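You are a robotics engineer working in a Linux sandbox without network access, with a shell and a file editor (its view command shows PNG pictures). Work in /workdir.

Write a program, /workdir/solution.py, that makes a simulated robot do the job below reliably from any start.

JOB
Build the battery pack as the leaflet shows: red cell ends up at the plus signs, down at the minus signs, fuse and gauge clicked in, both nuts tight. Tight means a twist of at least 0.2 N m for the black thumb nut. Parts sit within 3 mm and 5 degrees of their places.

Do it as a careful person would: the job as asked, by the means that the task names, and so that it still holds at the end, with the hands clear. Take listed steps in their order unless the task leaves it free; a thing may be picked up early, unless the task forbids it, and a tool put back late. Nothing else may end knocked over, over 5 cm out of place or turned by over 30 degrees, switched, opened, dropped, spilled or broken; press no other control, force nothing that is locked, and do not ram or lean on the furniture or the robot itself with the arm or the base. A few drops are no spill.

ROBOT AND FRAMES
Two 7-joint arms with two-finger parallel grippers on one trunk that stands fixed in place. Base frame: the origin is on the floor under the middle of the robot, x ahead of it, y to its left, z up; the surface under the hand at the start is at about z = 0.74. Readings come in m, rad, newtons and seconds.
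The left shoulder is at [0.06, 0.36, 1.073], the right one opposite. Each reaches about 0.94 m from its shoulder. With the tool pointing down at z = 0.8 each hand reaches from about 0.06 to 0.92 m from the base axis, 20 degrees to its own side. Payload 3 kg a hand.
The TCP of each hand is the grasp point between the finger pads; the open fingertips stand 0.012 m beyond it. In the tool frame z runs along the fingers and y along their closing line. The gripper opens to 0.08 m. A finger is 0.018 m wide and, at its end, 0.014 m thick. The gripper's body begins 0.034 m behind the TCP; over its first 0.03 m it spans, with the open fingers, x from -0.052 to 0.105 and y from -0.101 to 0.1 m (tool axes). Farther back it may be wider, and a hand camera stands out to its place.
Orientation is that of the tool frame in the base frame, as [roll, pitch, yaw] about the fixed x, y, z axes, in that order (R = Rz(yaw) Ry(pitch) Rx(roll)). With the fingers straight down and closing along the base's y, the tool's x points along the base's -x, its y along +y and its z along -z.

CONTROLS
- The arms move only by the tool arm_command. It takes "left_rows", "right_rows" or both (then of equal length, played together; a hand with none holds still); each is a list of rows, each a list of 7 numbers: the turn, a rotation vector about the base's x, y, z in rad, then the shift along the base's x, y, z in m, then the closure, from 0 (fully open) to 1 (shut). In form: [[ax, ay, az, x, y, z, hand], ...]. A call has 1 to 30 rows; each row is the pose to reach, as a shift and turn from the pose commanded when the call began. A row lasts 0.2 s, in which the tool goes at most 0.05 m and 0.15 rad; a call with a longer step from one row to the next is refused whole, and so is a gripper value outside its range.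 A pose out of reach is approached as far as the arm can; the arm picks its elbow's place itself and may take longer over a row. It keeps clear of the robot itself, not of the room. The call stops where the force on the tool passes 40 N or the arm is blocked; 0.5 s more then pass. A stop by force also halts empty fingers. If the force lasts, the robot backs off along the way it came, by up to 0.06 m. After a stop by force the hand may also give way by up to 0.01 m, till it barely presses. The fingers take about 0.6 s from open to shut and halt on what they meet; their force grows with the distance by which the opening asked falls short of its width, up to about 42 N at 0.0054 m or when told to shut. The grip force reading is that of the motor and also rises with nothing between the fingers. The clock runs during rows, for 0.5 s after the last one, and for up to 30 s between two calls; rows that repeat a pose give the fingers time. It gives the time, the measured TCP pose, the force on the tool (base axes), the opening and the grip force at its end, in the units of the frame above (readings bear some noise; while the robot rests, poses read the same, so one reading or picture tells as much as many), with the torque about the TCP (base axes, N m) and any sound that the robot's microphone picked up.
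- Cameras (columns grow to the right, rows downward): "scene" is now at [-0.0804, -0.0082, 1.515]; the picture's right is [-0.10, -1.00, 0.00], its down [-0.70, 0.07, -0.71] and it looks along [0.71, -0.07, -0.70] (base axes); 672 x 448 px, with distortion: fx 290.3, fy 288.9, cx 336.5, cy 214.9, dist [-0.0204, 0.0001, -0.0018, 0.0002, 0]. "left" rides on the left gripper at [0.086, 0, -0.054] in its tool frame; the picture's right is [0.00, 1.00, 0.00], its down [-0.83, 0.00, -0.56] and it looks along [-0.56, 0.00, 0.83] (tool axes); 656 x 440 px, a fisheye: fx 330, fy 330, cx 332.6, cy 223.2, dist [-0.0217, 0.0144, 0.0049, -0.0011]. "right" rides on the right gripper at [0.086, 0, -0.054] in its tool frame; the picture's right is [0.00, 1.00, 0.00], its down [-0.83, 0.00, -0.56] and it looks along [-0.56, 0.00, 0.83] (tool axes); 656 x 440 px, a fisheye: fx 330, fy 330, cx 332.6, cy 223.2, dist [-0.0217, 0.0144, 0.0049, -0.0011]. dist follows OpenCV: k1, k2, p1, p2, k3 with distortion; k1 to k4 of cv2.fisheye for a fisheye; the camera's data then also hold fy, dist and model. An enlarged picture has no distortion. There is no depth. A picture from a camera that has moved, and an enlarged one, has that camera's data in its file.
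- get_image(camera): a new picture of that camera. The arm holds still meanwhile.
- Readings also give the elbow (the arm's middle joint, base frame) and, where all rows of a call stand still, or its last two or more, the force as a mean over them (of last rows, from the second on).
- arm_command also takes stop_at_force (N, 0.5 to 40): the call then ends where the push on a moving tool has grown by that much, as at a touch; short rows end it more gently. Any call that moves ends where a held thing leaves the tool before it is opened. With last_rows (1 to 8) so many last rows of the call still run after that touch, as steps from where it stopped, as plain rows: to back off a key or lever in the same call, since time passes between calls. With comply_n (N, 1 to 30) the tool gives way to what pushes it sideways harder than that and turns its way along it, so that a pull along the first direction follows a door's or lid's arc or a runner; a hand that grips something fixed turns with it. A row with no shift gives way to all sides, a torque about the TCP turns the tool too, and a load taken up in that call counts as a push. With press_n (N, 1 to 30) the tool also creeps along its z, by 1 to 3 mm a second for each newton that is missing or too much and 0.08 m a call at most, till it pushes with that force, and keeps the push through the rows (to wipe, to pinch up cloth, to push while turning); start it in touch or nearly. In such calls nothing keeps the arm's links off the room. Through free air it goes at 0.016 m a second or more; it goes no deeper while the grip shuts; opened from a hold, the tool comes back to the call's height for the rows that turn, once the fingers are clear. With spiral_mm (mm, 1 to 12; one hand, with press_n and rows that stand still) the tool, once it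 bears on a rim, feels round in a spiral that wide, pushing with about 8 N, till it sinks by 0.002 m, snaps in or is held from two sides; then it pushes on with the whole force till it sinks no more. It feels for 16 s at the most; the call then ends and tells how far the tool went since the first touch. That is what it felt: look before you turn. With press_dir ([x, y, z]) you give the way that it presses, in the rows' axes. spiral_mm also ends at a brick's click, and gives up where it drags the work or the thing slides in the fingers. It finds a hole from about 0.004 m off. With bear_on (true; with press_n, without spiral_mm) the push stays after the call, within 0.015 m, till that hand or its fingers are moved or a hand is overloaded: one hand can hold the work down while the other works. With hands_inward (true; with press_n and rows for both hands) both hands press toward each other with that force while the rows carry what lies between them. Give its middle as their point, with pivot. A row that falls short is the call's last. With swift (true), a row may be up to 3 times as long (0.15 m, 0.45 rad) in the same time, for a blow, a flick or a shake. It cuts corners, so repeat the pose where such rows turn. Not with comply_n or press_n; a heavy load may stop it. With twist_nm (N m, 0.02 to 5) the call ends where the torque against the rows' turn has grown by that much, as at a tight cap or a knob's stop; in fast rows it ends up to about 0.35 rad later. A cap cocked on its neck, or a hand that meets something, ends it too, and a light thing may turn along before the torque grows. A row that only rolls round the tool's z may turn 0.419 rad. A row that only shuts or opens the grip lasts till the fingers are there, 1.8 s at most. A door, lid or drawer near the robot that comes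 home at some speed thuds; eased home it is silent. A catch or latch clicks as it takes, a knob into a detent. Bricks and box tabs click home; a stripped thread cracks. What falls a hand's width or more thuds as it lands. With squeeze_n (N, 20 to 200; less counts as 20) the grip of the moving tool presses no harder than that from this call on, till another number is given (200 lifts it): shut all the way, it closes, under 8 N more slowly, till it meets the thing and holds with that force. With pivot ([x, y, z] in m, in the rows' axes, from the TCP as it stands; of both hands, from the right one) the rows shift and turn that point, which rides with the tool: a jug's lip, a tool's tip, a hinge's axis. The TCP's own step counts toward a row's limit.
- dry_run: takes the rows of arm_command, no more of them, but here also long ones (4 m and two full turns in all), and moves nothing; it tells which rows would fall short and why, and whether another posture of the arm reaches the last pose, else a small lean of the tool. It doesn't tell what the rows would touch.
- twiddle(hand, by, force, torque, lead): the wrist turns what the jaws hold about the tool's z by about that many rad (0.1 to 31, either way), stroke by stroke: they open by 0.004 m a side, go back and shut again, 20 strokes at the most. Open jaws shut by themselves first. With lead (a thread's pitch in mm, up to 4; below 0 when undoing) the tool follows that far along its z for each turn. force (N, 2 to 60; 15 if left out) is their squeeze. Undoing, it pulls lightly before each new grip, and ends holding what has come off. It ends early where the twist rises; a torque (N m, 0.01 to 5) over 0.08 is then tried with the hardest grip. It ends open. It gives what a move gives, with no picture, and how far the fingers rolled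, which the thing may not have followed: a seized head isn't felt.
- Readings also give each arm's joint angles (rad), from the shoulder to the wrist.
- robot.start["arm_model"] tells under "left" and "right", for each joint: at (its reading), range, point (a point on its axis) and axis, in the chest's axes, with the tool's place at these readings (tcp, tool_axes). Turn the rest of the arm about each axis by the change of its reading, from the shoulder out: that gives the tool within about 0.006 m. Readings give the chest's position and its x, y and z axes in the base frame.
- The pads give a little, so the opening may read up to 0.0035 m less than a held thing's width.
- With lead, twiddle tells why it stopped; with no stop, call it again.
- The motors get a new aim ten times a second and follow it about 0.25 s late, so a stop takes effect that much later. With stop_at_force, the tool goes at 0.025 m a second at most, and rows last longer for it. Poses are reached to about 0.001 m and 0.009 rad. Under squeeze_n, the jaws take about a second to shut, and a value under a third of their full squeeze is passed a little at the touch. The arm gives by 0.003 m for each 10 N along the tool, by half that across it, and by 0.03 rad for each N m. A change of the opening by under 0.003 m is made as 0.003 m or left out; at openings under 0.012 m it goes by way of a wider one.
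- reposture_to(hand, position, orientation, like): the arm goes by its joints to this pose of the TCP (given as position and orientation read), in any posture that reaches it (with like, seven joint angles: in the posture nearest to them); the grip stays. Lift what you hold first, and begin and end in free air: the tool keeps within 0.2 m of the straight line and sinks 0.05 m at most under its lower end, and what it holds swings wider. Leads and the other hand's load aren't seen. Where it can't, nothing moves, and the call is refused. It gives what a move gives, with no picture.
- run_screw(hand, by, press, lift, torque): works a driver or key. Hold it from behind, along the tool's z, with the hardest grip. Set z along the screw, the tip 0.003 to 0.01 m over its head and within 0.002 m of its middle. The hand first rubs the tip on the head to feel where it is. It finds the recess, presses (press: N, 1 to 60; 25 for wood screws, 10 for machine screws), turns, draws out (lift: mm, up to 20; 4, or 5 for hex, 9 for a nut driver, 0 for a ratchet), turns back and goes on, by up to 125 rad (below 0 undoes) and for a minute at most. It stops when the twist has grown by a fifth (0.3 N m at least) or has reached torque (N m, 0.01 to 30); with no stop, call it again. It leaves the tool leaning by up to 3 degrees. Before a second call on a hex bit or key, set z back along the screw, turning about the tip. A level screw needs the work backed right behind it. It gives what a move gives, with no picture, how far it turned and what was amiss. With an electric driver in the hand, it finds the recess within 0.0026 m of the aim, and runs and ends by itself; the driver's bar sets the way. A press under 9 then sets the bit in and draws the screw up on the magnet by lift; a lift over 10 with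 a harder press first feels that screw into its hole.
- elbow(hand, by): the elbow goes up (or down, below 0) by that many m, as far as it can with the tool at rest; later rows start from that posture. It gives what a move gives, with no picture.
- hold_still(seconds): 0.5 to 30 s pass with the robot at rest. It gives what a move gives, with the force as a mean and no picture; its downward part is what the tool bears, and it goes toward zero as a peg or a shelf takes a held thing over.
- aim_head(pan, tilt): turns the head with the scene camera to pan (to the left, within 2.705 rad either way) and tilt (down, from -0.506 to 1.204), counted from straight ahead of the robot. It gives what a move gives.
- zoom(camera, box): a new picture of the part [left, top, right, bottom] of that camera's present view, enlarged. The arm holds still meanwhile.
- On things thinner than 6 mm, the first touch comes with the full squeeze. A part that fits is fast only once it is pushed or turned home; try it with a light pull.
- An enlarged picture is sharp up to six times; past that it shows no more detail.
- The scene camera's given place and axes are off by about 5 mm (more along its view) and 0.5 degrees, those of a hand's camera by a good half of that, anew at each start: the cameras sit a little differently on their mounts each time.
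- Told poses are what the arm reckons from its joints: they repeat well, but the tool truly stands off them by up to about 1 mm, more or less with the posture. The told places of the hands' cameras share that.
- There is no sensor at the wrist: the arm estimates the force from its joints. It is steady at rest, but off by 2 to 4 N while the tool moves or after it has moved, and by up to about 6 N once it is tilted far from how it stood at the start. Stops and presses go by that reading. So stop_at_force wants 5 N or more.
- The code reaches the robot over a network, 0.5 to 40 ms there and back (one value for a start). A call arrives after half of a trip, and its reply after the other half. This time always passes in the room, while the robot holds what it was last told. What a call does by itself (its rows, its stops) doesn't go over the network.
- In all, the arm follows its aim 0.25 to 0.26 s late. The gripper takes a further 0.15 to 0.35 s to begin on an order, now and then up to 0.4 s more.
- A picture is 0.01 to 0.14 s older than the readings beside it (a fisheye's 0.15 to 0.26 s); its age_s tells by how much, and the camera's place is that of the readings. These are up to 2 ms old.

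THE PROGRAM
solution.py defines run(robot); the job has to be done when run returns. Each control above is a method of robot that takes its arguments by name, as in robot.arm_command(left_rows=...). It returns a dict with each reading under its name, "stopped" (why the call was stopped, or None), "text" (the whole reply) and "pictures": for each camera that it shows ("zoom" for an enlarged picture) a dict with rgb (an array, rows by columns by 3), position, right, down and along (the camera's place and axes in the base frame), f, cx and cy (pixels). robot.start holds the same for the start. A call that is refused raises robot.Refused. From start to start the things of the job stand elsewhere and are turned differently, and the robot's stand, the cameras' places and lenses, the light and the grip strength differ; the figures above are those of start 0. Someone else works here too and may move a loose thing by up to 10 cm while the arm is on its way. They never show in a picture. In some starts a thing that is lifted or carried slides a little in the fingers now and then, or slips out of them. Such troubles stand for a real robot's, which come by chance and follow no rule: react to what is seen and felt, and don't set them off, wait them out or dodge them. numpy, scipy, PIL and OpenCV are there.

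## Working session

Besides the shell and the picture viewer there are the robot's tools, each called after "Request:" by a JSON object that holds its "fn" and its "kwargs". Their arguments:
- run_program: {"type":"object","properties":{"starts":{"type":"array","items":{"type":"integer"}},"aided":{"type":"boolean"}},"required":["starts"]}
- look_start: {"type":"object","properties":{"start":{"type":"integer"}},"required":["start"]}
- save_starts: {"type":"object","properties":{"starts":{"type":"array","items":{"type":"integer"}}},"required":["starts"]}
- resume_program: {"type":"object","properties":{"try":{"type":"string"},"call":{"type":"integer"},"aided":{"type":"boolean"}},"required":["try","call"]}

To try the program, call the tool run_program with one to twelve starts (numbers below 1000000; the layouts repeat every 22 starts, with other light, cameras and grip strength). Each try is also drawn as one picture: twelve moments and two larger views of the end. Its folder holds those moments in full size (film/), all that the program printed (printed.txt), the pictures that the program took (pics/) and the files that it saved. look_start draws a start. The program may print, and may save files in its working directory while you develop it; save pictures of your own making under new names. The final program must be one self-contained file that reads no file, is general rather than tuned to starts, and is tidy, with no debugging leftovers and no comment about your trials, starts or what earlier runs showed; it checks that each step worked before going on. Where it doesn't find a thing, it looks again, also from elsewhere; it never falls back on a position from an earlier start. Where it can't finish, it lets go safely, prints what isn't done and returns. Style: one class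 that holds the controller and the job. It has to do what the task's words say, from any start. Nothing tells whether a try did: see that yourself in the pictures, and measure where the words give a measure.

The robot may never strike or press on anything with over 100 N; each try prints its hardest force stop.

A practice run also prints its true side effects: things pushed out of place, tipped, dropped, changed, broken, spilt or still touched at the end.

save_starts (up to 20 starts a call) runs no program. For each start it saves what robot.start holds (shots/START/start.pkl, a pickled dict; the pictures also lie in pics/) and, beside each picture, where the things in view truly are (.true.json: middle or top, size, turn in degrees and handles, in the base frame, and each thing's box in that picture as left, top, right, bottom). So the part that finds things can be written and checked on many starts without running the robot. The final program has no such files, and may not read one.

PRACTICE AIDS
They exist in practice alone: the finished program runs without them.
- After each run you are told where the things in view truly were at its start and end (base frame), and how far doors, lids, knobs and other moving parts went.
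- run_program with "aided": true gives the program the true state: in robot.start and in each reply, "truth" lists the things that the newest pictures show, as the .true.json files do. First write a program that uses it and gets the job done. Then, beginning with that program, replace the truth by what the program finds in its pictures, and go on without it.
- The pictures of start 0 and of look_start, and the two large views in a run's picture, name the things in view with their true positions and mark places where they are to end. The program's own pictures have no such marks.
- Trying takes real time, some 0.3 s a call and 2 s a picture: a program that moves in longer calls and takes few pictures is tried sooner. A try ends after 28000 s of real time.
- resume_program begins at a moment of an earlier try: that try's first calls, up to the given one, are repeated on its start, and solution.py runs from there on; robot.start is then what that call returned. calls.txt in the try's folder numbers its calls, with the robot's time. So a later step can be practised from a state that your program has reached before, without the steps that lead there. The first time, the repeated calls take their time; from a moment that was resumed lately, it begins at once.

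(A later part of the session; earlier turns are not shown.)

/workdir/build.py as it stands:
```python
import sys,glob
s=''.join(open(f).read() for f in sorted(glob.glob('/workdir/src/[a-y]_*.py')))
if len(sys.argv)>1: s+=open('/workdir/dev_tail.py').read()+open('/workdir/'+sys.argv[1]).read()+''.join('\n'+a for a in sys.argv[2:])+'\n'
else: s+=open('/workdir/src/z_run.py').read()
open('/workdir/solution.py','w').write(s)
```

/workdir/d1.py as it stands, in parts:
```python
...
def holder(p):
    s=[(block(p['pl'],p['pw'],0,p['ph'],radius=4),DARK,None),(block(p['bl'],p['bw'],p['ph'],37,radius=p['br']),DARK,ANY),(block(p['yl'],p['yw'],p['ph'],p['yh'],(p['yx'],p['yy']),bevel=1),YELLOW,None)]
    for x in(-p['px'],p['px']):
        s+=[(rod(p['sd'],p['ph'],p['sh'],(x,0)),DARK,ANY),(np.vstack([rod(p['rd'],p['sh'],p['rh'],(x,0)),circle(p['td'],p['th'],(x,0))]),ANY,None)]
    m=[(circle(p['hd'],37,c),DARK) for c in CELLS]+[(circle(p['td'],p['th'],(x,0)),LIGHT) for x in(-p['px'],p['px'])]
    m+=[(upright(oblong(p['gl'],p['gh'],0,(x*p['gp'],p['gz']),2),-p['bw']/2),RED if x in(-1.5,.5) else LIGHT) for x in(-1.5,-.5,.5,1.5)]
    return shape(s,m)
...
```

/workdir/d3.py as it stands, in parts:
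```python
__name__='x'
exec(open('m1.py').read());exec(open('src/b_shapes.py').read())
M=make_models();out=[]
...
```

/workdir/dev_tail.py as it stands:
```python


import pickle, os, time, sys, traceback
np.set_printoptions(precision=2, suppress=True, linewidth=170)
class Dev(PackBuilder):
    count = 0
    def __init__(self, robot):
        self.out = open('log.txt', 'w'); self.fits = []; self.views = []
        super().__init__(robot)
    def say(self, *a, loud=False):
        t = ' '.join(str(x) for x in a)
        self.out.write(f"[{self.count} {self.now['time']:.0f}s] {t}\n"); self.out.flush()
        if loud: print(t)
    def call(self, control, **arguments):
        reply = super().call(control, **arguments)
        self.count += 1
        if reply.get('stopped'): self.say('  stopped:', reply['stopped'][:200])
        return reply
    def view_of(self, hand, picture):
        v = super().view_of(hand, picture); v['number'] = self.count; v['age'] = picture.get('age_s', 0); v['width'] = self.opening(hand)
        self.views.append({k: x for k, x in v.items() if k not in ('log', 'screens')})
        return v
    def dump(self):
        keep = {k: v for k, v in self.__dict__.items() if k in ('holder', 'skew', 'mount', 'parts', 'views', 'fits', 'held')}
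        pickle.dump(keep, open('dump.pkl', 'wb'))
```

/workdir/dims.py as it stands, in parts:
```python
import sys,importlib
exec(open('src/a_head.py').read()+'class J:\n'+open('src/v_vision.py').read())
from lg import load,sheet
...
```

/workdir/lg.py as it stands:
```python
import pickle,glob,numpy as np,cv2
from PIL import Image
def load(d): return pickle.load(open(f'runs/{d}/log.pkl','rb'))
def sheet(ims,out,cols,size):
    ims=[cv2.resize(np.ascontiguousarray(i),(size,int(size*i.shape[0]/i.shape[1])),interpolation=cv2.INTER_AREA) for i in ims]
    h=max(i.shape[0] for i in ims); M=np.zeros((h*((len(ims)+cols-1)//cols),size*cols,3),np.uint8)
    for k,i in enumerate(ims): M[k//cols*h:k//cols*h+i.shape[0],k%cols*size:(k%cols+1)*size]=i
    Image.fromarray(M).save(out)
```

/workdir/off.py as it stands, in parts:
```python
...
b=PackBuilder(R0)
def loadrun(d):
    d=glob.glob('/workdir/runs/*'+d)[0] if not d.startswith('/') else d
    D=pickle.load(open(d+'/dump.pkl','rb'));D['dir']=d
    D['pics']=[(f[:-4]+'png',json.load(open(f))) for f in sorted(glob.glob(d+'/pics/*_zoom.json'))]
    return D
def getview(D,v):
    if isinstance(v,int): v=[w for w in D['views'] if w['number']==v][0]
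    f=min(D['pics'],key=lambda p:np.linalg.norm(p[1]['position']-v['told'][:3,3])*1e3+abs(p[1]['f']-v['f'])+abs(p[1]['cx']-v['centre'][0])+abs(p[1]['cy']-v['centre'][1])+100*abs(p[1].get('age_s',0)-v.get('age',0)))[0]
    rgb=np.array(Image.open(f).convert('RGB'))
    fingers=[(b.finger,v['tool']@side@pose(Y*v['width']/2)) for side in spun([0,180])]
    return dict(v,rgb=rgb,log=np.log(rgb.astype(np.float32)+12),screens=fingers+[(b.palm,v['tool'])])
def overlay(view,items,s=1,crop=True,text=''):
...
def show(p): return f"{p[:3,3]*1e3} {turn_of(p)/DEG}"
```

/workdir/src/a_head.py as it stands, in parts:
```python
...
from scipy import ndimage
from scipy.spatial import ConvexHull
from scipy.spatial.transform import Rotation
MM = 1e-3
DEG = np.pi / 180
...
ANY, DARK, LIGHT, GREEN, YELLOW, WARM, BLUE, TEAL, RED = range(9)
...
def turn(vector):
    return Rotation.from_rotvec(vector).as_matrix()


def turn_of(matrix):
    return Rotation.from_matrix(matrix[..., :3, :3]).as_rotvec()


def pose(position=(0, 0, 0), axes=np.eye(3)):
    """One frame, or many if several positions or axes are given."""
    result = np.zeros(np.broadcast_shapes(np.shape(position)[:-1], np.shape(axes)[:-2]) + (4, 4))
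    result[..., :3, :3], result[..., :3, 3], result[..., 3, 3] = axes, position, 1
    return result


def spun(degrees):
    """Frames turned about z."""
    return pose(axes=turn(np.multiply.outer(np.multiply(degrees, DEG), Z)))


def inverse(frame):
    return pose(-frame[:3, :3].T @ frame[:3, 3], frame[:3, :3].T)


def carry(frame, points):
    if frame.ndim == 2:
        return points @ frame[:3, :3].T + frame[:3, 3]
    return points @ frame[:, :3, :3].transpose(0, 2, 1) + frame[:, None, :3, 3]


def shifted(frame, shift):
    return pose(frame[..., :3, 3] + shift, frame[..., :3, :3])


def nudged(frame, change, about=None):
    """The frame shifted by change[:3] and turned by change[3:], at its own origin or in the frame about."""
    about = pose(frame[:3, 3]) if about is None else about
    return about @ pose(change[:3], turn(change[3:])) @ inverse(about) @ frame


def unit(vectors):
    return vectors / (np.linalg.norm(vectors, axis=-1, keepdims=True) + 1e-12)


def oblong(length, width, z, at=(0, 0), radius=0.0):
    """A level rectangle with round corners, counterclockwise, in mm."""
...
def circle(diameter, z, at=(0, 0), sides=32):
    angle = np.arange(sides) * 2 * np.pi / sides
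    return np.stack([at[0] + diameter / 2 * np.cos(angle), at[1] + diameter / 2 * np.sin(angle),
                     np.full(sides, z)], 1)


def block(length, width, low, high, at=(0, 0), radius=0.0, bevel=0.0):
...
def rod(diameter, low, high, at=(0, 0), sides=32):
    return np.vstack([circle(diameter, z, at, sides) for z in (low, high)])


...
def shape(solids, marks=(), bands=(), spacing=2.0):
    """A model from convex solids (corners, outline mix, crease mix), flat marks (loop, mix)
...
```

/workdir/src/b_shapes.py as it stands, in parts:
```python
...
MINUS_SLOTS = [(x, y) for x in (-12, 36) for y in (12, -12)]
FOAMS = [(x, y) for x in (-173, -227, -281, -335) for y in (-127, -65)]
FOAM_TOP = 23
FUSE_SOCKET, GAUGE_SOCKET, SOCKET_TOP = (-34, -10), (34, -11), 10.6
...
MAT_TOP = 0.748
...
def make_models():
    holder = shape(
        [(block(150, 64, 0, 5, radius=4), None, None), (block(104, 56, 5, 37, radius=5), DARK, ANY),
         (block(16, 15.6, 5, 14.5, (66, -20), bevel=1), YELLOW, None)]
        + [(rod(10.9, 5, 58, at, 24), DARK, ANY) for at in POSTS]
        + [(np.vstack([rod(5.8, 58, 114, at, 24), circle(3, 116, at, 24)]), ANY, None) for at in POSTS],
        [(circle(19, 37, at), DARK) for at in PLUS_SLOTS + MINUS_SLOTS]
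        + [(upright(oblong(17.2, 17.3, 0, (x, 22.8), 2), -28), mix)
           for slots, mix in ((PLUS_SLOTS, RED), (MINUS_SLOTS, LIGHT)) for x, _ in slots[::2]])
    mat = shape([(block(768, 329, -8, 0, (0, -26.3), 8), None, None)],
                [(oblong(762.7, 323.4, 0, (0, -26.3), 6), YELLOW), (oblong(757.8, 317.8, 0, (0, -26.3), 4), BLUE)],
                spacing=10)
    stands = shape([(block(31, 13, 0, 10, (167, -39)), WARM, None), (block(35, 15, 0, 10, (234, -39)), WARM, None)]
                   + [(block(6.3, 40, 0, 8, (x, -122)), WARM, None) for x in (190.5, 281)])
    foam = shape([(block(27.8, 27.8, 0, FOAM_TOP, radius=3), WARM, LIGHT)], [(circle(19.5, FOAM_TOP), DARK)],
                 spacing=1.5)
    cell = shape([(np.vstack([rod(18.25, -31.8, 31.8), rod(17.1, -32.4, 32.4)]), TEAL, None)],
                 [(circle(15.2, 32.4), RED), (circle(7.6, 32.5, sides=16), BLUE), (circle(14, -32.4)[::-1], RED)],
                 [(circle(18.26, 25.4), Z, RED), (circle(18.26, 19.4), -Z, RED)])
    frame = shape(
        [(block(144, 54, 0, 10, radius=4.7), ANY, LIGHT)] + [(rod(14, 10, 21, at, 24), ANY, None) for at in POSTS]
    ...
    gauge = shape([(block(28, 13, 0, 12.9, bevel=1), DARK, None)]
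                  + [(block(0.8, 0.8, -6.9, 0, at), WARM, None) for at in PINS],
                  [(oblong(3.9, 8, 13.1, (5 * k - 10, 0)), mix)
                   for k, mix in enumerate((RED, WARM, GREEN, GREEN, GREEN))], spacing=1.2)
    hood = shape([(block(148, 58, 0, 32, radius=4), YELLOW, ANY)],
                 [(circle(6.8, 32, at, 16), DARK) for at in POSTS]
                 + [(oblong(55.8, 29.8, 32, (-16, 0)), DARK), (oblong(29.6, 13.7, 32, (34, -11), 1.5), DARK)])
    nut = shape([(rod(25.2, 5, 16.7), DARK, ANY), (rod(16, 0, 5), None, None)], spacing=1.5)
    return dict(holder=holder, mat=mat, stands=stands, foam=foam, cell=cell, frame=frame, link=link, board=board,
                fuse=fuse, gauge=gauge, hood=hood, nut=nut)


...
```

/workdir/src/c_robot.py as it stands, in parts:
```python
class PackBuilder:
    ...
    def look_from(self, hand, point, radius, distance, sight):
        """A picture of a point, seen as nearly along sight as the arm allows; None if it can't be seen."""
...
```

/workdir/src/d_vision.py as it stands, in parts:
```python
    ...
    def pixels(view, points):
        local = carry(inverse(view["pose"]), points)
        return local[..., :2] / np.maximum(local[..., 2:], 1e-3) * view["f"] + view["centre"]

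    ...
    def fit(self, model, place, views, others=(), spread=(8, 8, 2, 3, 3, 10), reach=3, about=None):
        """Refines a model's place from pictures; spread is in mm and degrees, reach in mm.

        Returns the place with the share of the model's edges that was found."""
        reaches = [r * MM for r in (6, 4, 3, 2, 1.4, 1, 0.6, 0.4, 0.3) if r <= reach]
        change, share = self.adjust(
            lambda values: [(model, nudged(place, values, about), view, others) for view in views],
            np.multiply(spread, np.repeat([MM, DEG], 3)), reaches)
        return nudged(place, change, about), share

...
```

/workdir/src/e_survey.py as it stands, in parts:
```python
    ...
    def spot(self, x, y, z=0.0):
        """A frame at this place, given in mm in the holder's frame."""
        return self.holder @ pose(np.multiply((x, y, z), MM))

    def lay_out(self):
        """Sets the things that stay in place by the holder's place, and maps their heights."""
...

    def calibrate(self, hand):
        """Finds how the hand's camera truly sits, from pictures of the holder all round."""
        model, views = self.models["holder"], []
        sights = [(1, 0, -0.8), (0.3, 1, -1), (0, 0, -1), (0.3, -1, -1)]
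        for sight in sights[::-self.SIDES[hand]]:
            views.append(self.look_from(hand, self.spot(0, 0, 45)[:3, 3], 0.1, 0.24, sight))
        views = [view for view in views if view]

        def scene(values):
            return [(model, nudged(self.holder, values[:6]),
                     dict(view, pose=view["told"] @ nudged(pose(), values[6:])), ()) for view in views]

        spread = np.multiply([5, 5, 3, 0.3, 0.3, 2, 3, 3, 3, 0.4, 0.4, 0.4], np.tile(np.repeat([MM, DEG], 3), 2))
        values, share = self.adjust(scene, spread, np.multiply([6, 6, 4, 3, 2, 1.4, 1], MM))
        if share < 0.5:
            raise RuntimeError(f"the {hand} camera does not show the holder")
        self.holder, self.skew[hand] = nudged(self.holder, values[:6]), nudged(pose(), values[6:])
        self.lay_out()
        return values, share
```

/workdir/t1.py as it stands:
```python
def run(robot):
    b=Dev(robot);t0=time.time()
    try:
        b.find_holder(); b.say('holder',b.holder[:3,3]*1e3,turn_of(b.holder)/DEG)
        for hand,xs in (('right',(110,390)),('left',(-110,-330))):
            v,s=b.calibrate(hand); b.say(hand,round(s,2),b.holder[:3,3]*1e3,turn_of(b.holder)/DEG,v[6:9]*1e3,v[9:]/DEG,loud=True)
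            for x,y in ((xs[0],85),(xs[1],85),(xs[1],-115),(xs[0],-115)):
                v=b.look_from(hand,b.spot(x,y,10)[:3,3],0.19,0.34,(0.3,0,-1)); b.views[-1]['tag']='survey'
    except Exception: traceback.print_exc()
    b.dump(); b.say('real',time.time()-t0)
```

View /workdir/v/a.png

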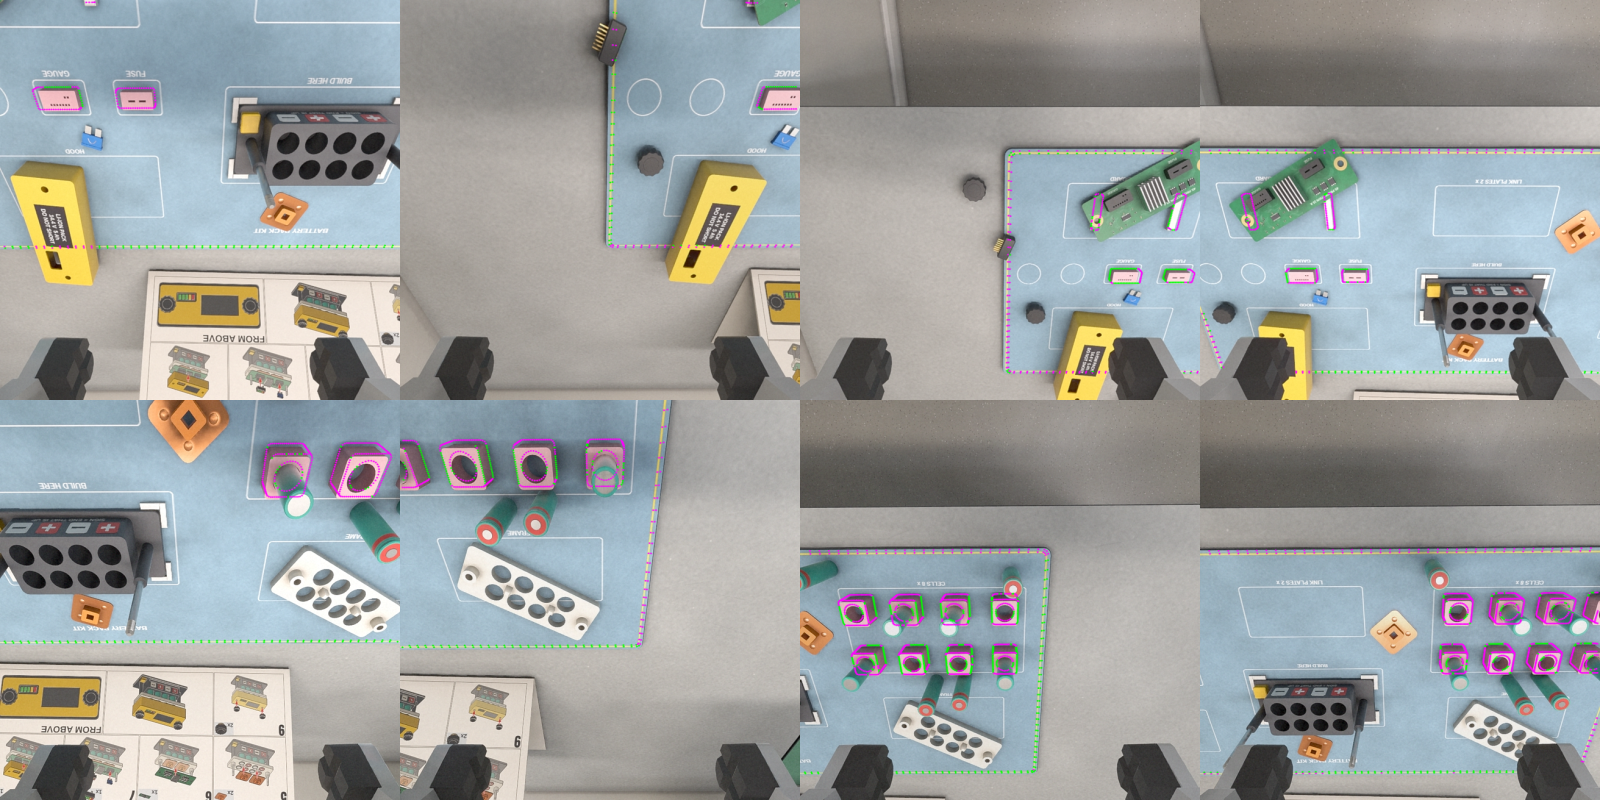

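```bash
cd /workdir; python3 - <<'EOF'
s=open('src/b_shapes.py').read()
s=s.replace("block(150, 64, 0, 5, radius=4)","block(150, 64, 0, 6, radius=4)").replace("block(104, 56, 5, 37, radius=5)","block(104, 56, 6, 38, radius=5)")
s=s.replace("block(16, 15.6, 5, 14.5,","block(16, 15.6, 6, 15.5,").replace("rod(10.9, 5, 58, at, 24)","rod(10.9, 6, 59, at, 24)")
s=s.replace("rod(5.8, 58, 114, at, 24), circle(3, 116, at, 24)","rod(5.8, 59, 115, at, 24), circle(3, 117, at, 24)").replace("circle(19, 37, at)","circle(19, 38, at)").replace("(x, 22.8)","(x, 23.8)")
s=s.replace("for y in (-127, -65)]","for y in (-125, -63)]")
open('src/b_shapes.py','w').write(s)
s=open('src/e_survey.py').read()
i=s.index("    def calibrate")
s=s[:i]+'''    def calibrate(self, hand):
        """Finds how the hand's camera truly sits, from pictures of the holder all round."""
        model, centre, seen = self.models["holder"], pose(0.05 * Z), []
        for sight in [(1, 0, -0.8), (0.3, 1, -1), (0, 0, -1), (0.3, -1, -1)][::-self.SIDES[hand]]:
            view = self.look_from(hand, self.spot(0, 0, 45)[:3, 3], 0.1, 0.24, sight)
            if view:
                place, _ = self.fit(model, self.holder, [view], spread=(8, 8, 8, 1, 1, 2), reach=6)
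                place, share = self.fit(model, place, [view], spread=(4, 4, 4, 1, 1, 1), reach=4)
                if share > 0.6:
                    seen.append((view["told"], inverse(view["pose"]) @ place @ centre))
        if len(seen) < 2:
            raise RuntimeError(f"the {hand} camera does not show the holder")
        square = shifted(spun(-90), (*self.holder[:2, 3], MAT_TOP))

        def misses(values):
            back, skew = inverse(nudged(square, values[:6]) @ centre), nudged(pose(), values[6:])
            errors = [back @ told @ skew @ found for told, found in seen]
            return np.concatenate([np.append(error[:3, 3] / (0.3 * MM), turn_of(error) / (0.1 * DEG)) for error in errors]
                                  + [values / spreads((10, 10, 0.5, 0.05, 0.05, 0.1, 2.5, 2.5, 2.5, 0.3, 0.3, 0.3))])

        values = least_squares(misses, np.zeros(12), loss="soft_l1", f_scale=2, x_scale=MM).x
        self.holder, self.skew[hand] = nudged(square, values[:6]), nudged(pose(), values[6:])
        self.lay_out()

'''
open('src/e_survey.py','w').write(s)
s=open('src/a_head.py').read()
s=s.replace("from scipy.spatial import ConvexHull","from scipy.optimize import least_squares\nfrom scipy.spatial import ConvexHull")
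s=s.replace('''def unit(vectors):''','''def spreads(values):
    """Shifts in mm and turns in degrees, three of each by turns, in m and rad."""
    return np.multiply(values, np.resize(np.repeat([MM, DEG], 3), len(values)))


def unit(vectors):''')
open('src/a_head.py','w').write(s)
s=open('src/d_vision.py').read()
s=s.replace('''            np.multiply(spread, np.repeat([MM, DEG], 3)), reaches)''','''            spreads(spread), reaches)''')
open('src/d_vision.py','w').write(s)
s=open('off.py').read()
s+='''
def recal(D):
    """redo the calibration offline; returns the survey views"""
    b.holder=D['holder'];b.skew={h:pose() for h in b.SIDES};b.leaflet=(b.models['foam'],pose());out=[]
    for hand in('right','left'):
        it=iter([v for v in D['views'][1:] if v['hand']==hand and 'tag' not in v][:4])
        def lf(*a):
            v=getview(D,next(it));v['pose']=v['told'];return v
        b.look_from=lf;b.calibrate(hand);out.append(f"{hand} {show(b.holder)} skew {show(b.skew[hand])}")
    V=[getview(D,v) for v in D['views'] if 'tag' in v]
    for v in V: v['pose']=v['told']@b.skew[v['hand']]
    return V,out
'''
open('off.py','w').write(s)
EOF
cat > o4.py <<'EOF'
exec(open('off.py').read())
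ims=[]
for d in('007_start0','007_start4'):
    D=loadrun(d);V,o=recal(D);print(*o,sep='\n')
    for name,at in [('foam',(x,y)) for x,y in FOAMS]+[('stands',(0,0)),('mat',(0,0))]:
        p,s=b.fit(b.models[name],b.spot(*at),V,spread=(4,4,4,.1,.1,.3),reach=4);print(name,(inverse(b.holder)@p)[:3,3]*1e3,round(s,2))
    # leaflet in the table plane
    for v in(V[0],V[4]):
        g=np.mgrid[230:130:-.5,-250:300:.5];P=carry(b.holder,np.stack([g[1],g[0],0*g[0]-8],-1)*MM);u=b.pixels(v,P).astype(np.float32)
        ims.append(cv2.remap(v['rgb'],u[...,0],u[...,1],1))
    if d[-1]=='4': ims.append(np.hstack([V[0]['rgb'][400:],V[4]['rgb'][400:]]))
sheet(ims,'v/a.png',1,1100)
EOF
python3 o4.py
```

```text
right [775.01   0.5  748.14] [  0.07   0.04 -89.98] skew [ 1.93  0.7  -1.26] [0.08 0.13 0.11]
left [775.32   0.99 748.01] [  0.    -0.01 -89.94] skew [-1.43 -0.18  0.85] [-0.09  0.05 -0.07]
foam [-172.82 -125.03   -1.34] 0.79
foam [-172.79  -62.62   -1.39] 0.61
foam [-226.84 -125.08   -1.45] 0.65
foam [-226.91  -62.71   -0.98] 0.76
foam [-280.77 -125.11   -1.17] 0.65
foam [-280.8   -62.74   -0.98] 0.69
foam [-334.89 -125.29   -1.24] 0.8
foam [-334.84  -62.71   -1.36] 0.63
stands [0.16 1.56 1.15] 0.4
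mat [ 0.5   1.57 -0.2 ] 0.65
right [ 825.34 -100.7   748.17] [  0.    -0.03 -90.06] skew [-0.4  -0.07 -3.4 ] [ 0.    0.01 -0.  ]
left [824.76 -99.7  748.44] [ -0.03  -0.01 -90.01] skew [-1.05 -0.31 -1.31] [ 0.22 -0.16  0.2 ]
foam [-172.81 -124.92   -1.49] 0.89
foam [-172.74  -62.82   -1.27] 0.67
foam [-226.93 -124.96   -1.57] 0.68
foam [-226.8   -62.91   -1.1 ] 0.84
foam [-281.02 -125.08   -1.41] 0.69
foam [-280.78  -62.98   -1.04] 0.83
foam [-335.13 -125.23   -1.39] 0.83
foam [-334.88  -63.07   -1.08] 0.67
stands [ 1.79  1.35 -1.92] 0.36
mat [ 0.28  1.27 -0.69] 0.66
```

View /workdir/v/a.png

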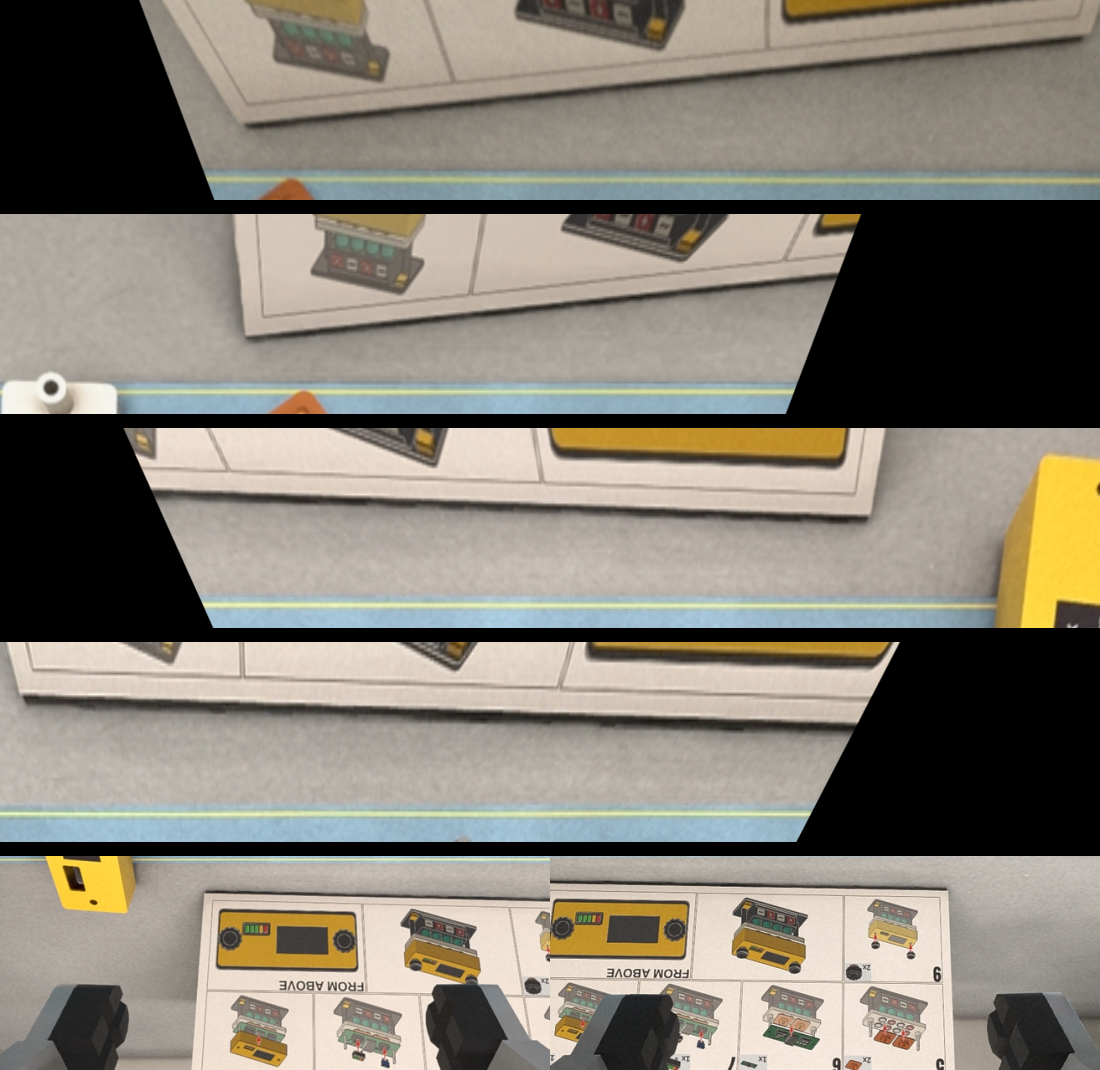

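```bash
cd /workdir; sed -i 's/^FOAM_TOP = 23/FOAM_TOP = 22/; s/(0, -26.3)/(0, -25)/g; s/(167, -39)/(168, -37)/; s/(234, -39)/(235, -37)/; s/(x, -122)) *, WARM, None) for x in (190.5, 281)/(x, -120)), WARM, None) for x in (191, 281)/' src/b_shapes.py
cat > o5.py <<'EOF'
exec(open('off.py').read())
ims=[]
card=shape([(block(420,297,-2,0,(0,148.5)),LIGHT,None)],spacing=6)
for d,(x,y,a) in(('007_start0',(84,190,6)),('007_start4',(-28,194,-2))):
    D=loadrun(d);V,o=recal(D)
    best=max((b.fit(card,b.spot(x,y,-7)@pose(axes=turn(Z*a*DEG)@turn(X*l*DEG)),[V[0],V[4],V[1],V[5]],spread=(8,8,1,3,3,2),reach=6) for l in(60,64,68,72,76,80)),key=lambda r:r[1])
    p=best[0];r=inverse(b.holder)@p;print(r[:3,3]*1e3,Rotation.from_matrix(r[:3,:3]).as_euler('xyz')/DEG,best[1])
    g=np.mgrid[150:-10:-.4,-220:220:.4];P=carry(p,np.stack([g[1],g[0],0*g[0]],-1)*MM);u=b.pixels(V[0],P).astype(np.float32)
    ims.append(cv2.remap(V[0]['rgb'],u[...,0],u[...,1],1))
    ims.append(np.hstack([overlay(v,[(card,p)],crop=False) for v in(V[0],V[1],V[4],V[5])]))
sheet(ims[2:],'v/a.png',1,1100)
EOF
python3 o5.py
```

```text
[ 80.92 189.37  -5.92] [63.43  0.3   6.34] 0.7377336455697242
[-27.2  188.41  -1.99] [60.67 -0.1  -2.18] 0.8384586742170557
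```

View /workdir/v/a.png

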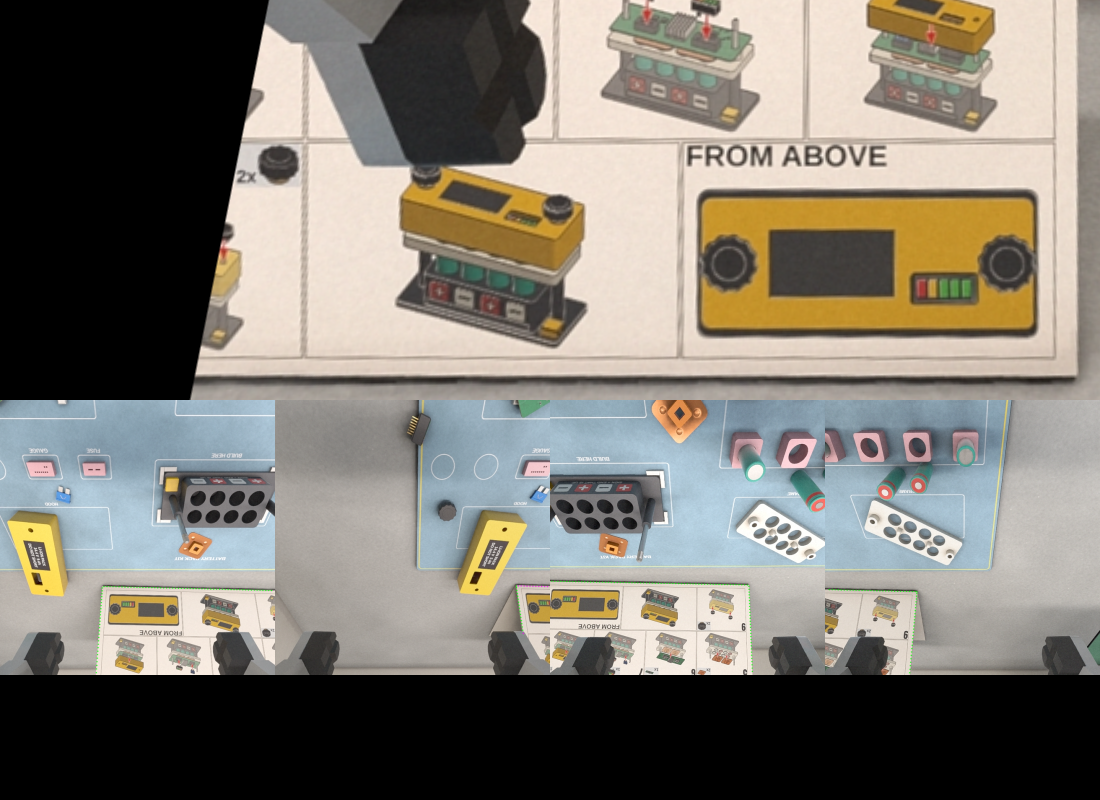

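```bash
cd /workdir; python3 - <<'EOF'
s=open('src/b_shapes.py').read()
s=s.replace('''    return dict(holder=holder,''','''    lean = turn(X * 62 * DEG).T
    leaflet = shape([(np.vstack([oblong(420, 297, 0, (0, 148.5)) @ lean, oblong(420, 170, -2, (0, 86))]), LIGHT, None)],
                    [(oblong(133, 52.5, 0.1, (127.5, 45.8), 3) @ lean, YELLOW),
                     (oblong(50, 26.5, 0.1, (113, 44.8)) @ lean, DARK)], spacing=6)
    return dict(leaflet=leaflet, holder=holder,''')
open('src/b_shapes.py','w').write(s)
s=open('t1.py').read()
s=s.replace("v,s=b.calibrate(hand); b.say(hand,round(s,2),b.holder[:3,3]*1e3,turn_of(b.holder)/DEG,v[6:9]*1e3,v[9:]/DEG,loud=True)","b.calibrate(hand); b.say(hand,b.holder[:3,3]*1e3,turn_of(b.holder)/DEG)")
s=s.replace("for hand,xs in (('right',(110,390)),('left',(-110,-330))):","for hand,xs in (('right',(120,380)),('left',(-100,-310))):")
s=s.replace("((xs[0],85),(xs[1],85),(xs[1],-115),(xs[0],-115))","((xs[0],80),(xs[1],80),(xs[1],-95),(xs[0],-95))").replace("0.19,0.34,(0.3,0,-1)","0.18,0.32,(0.3,0,-1)")
open('t1.py','w').write(s)
EOF
python3 build.py t1.py
```

```text
(no output)
```

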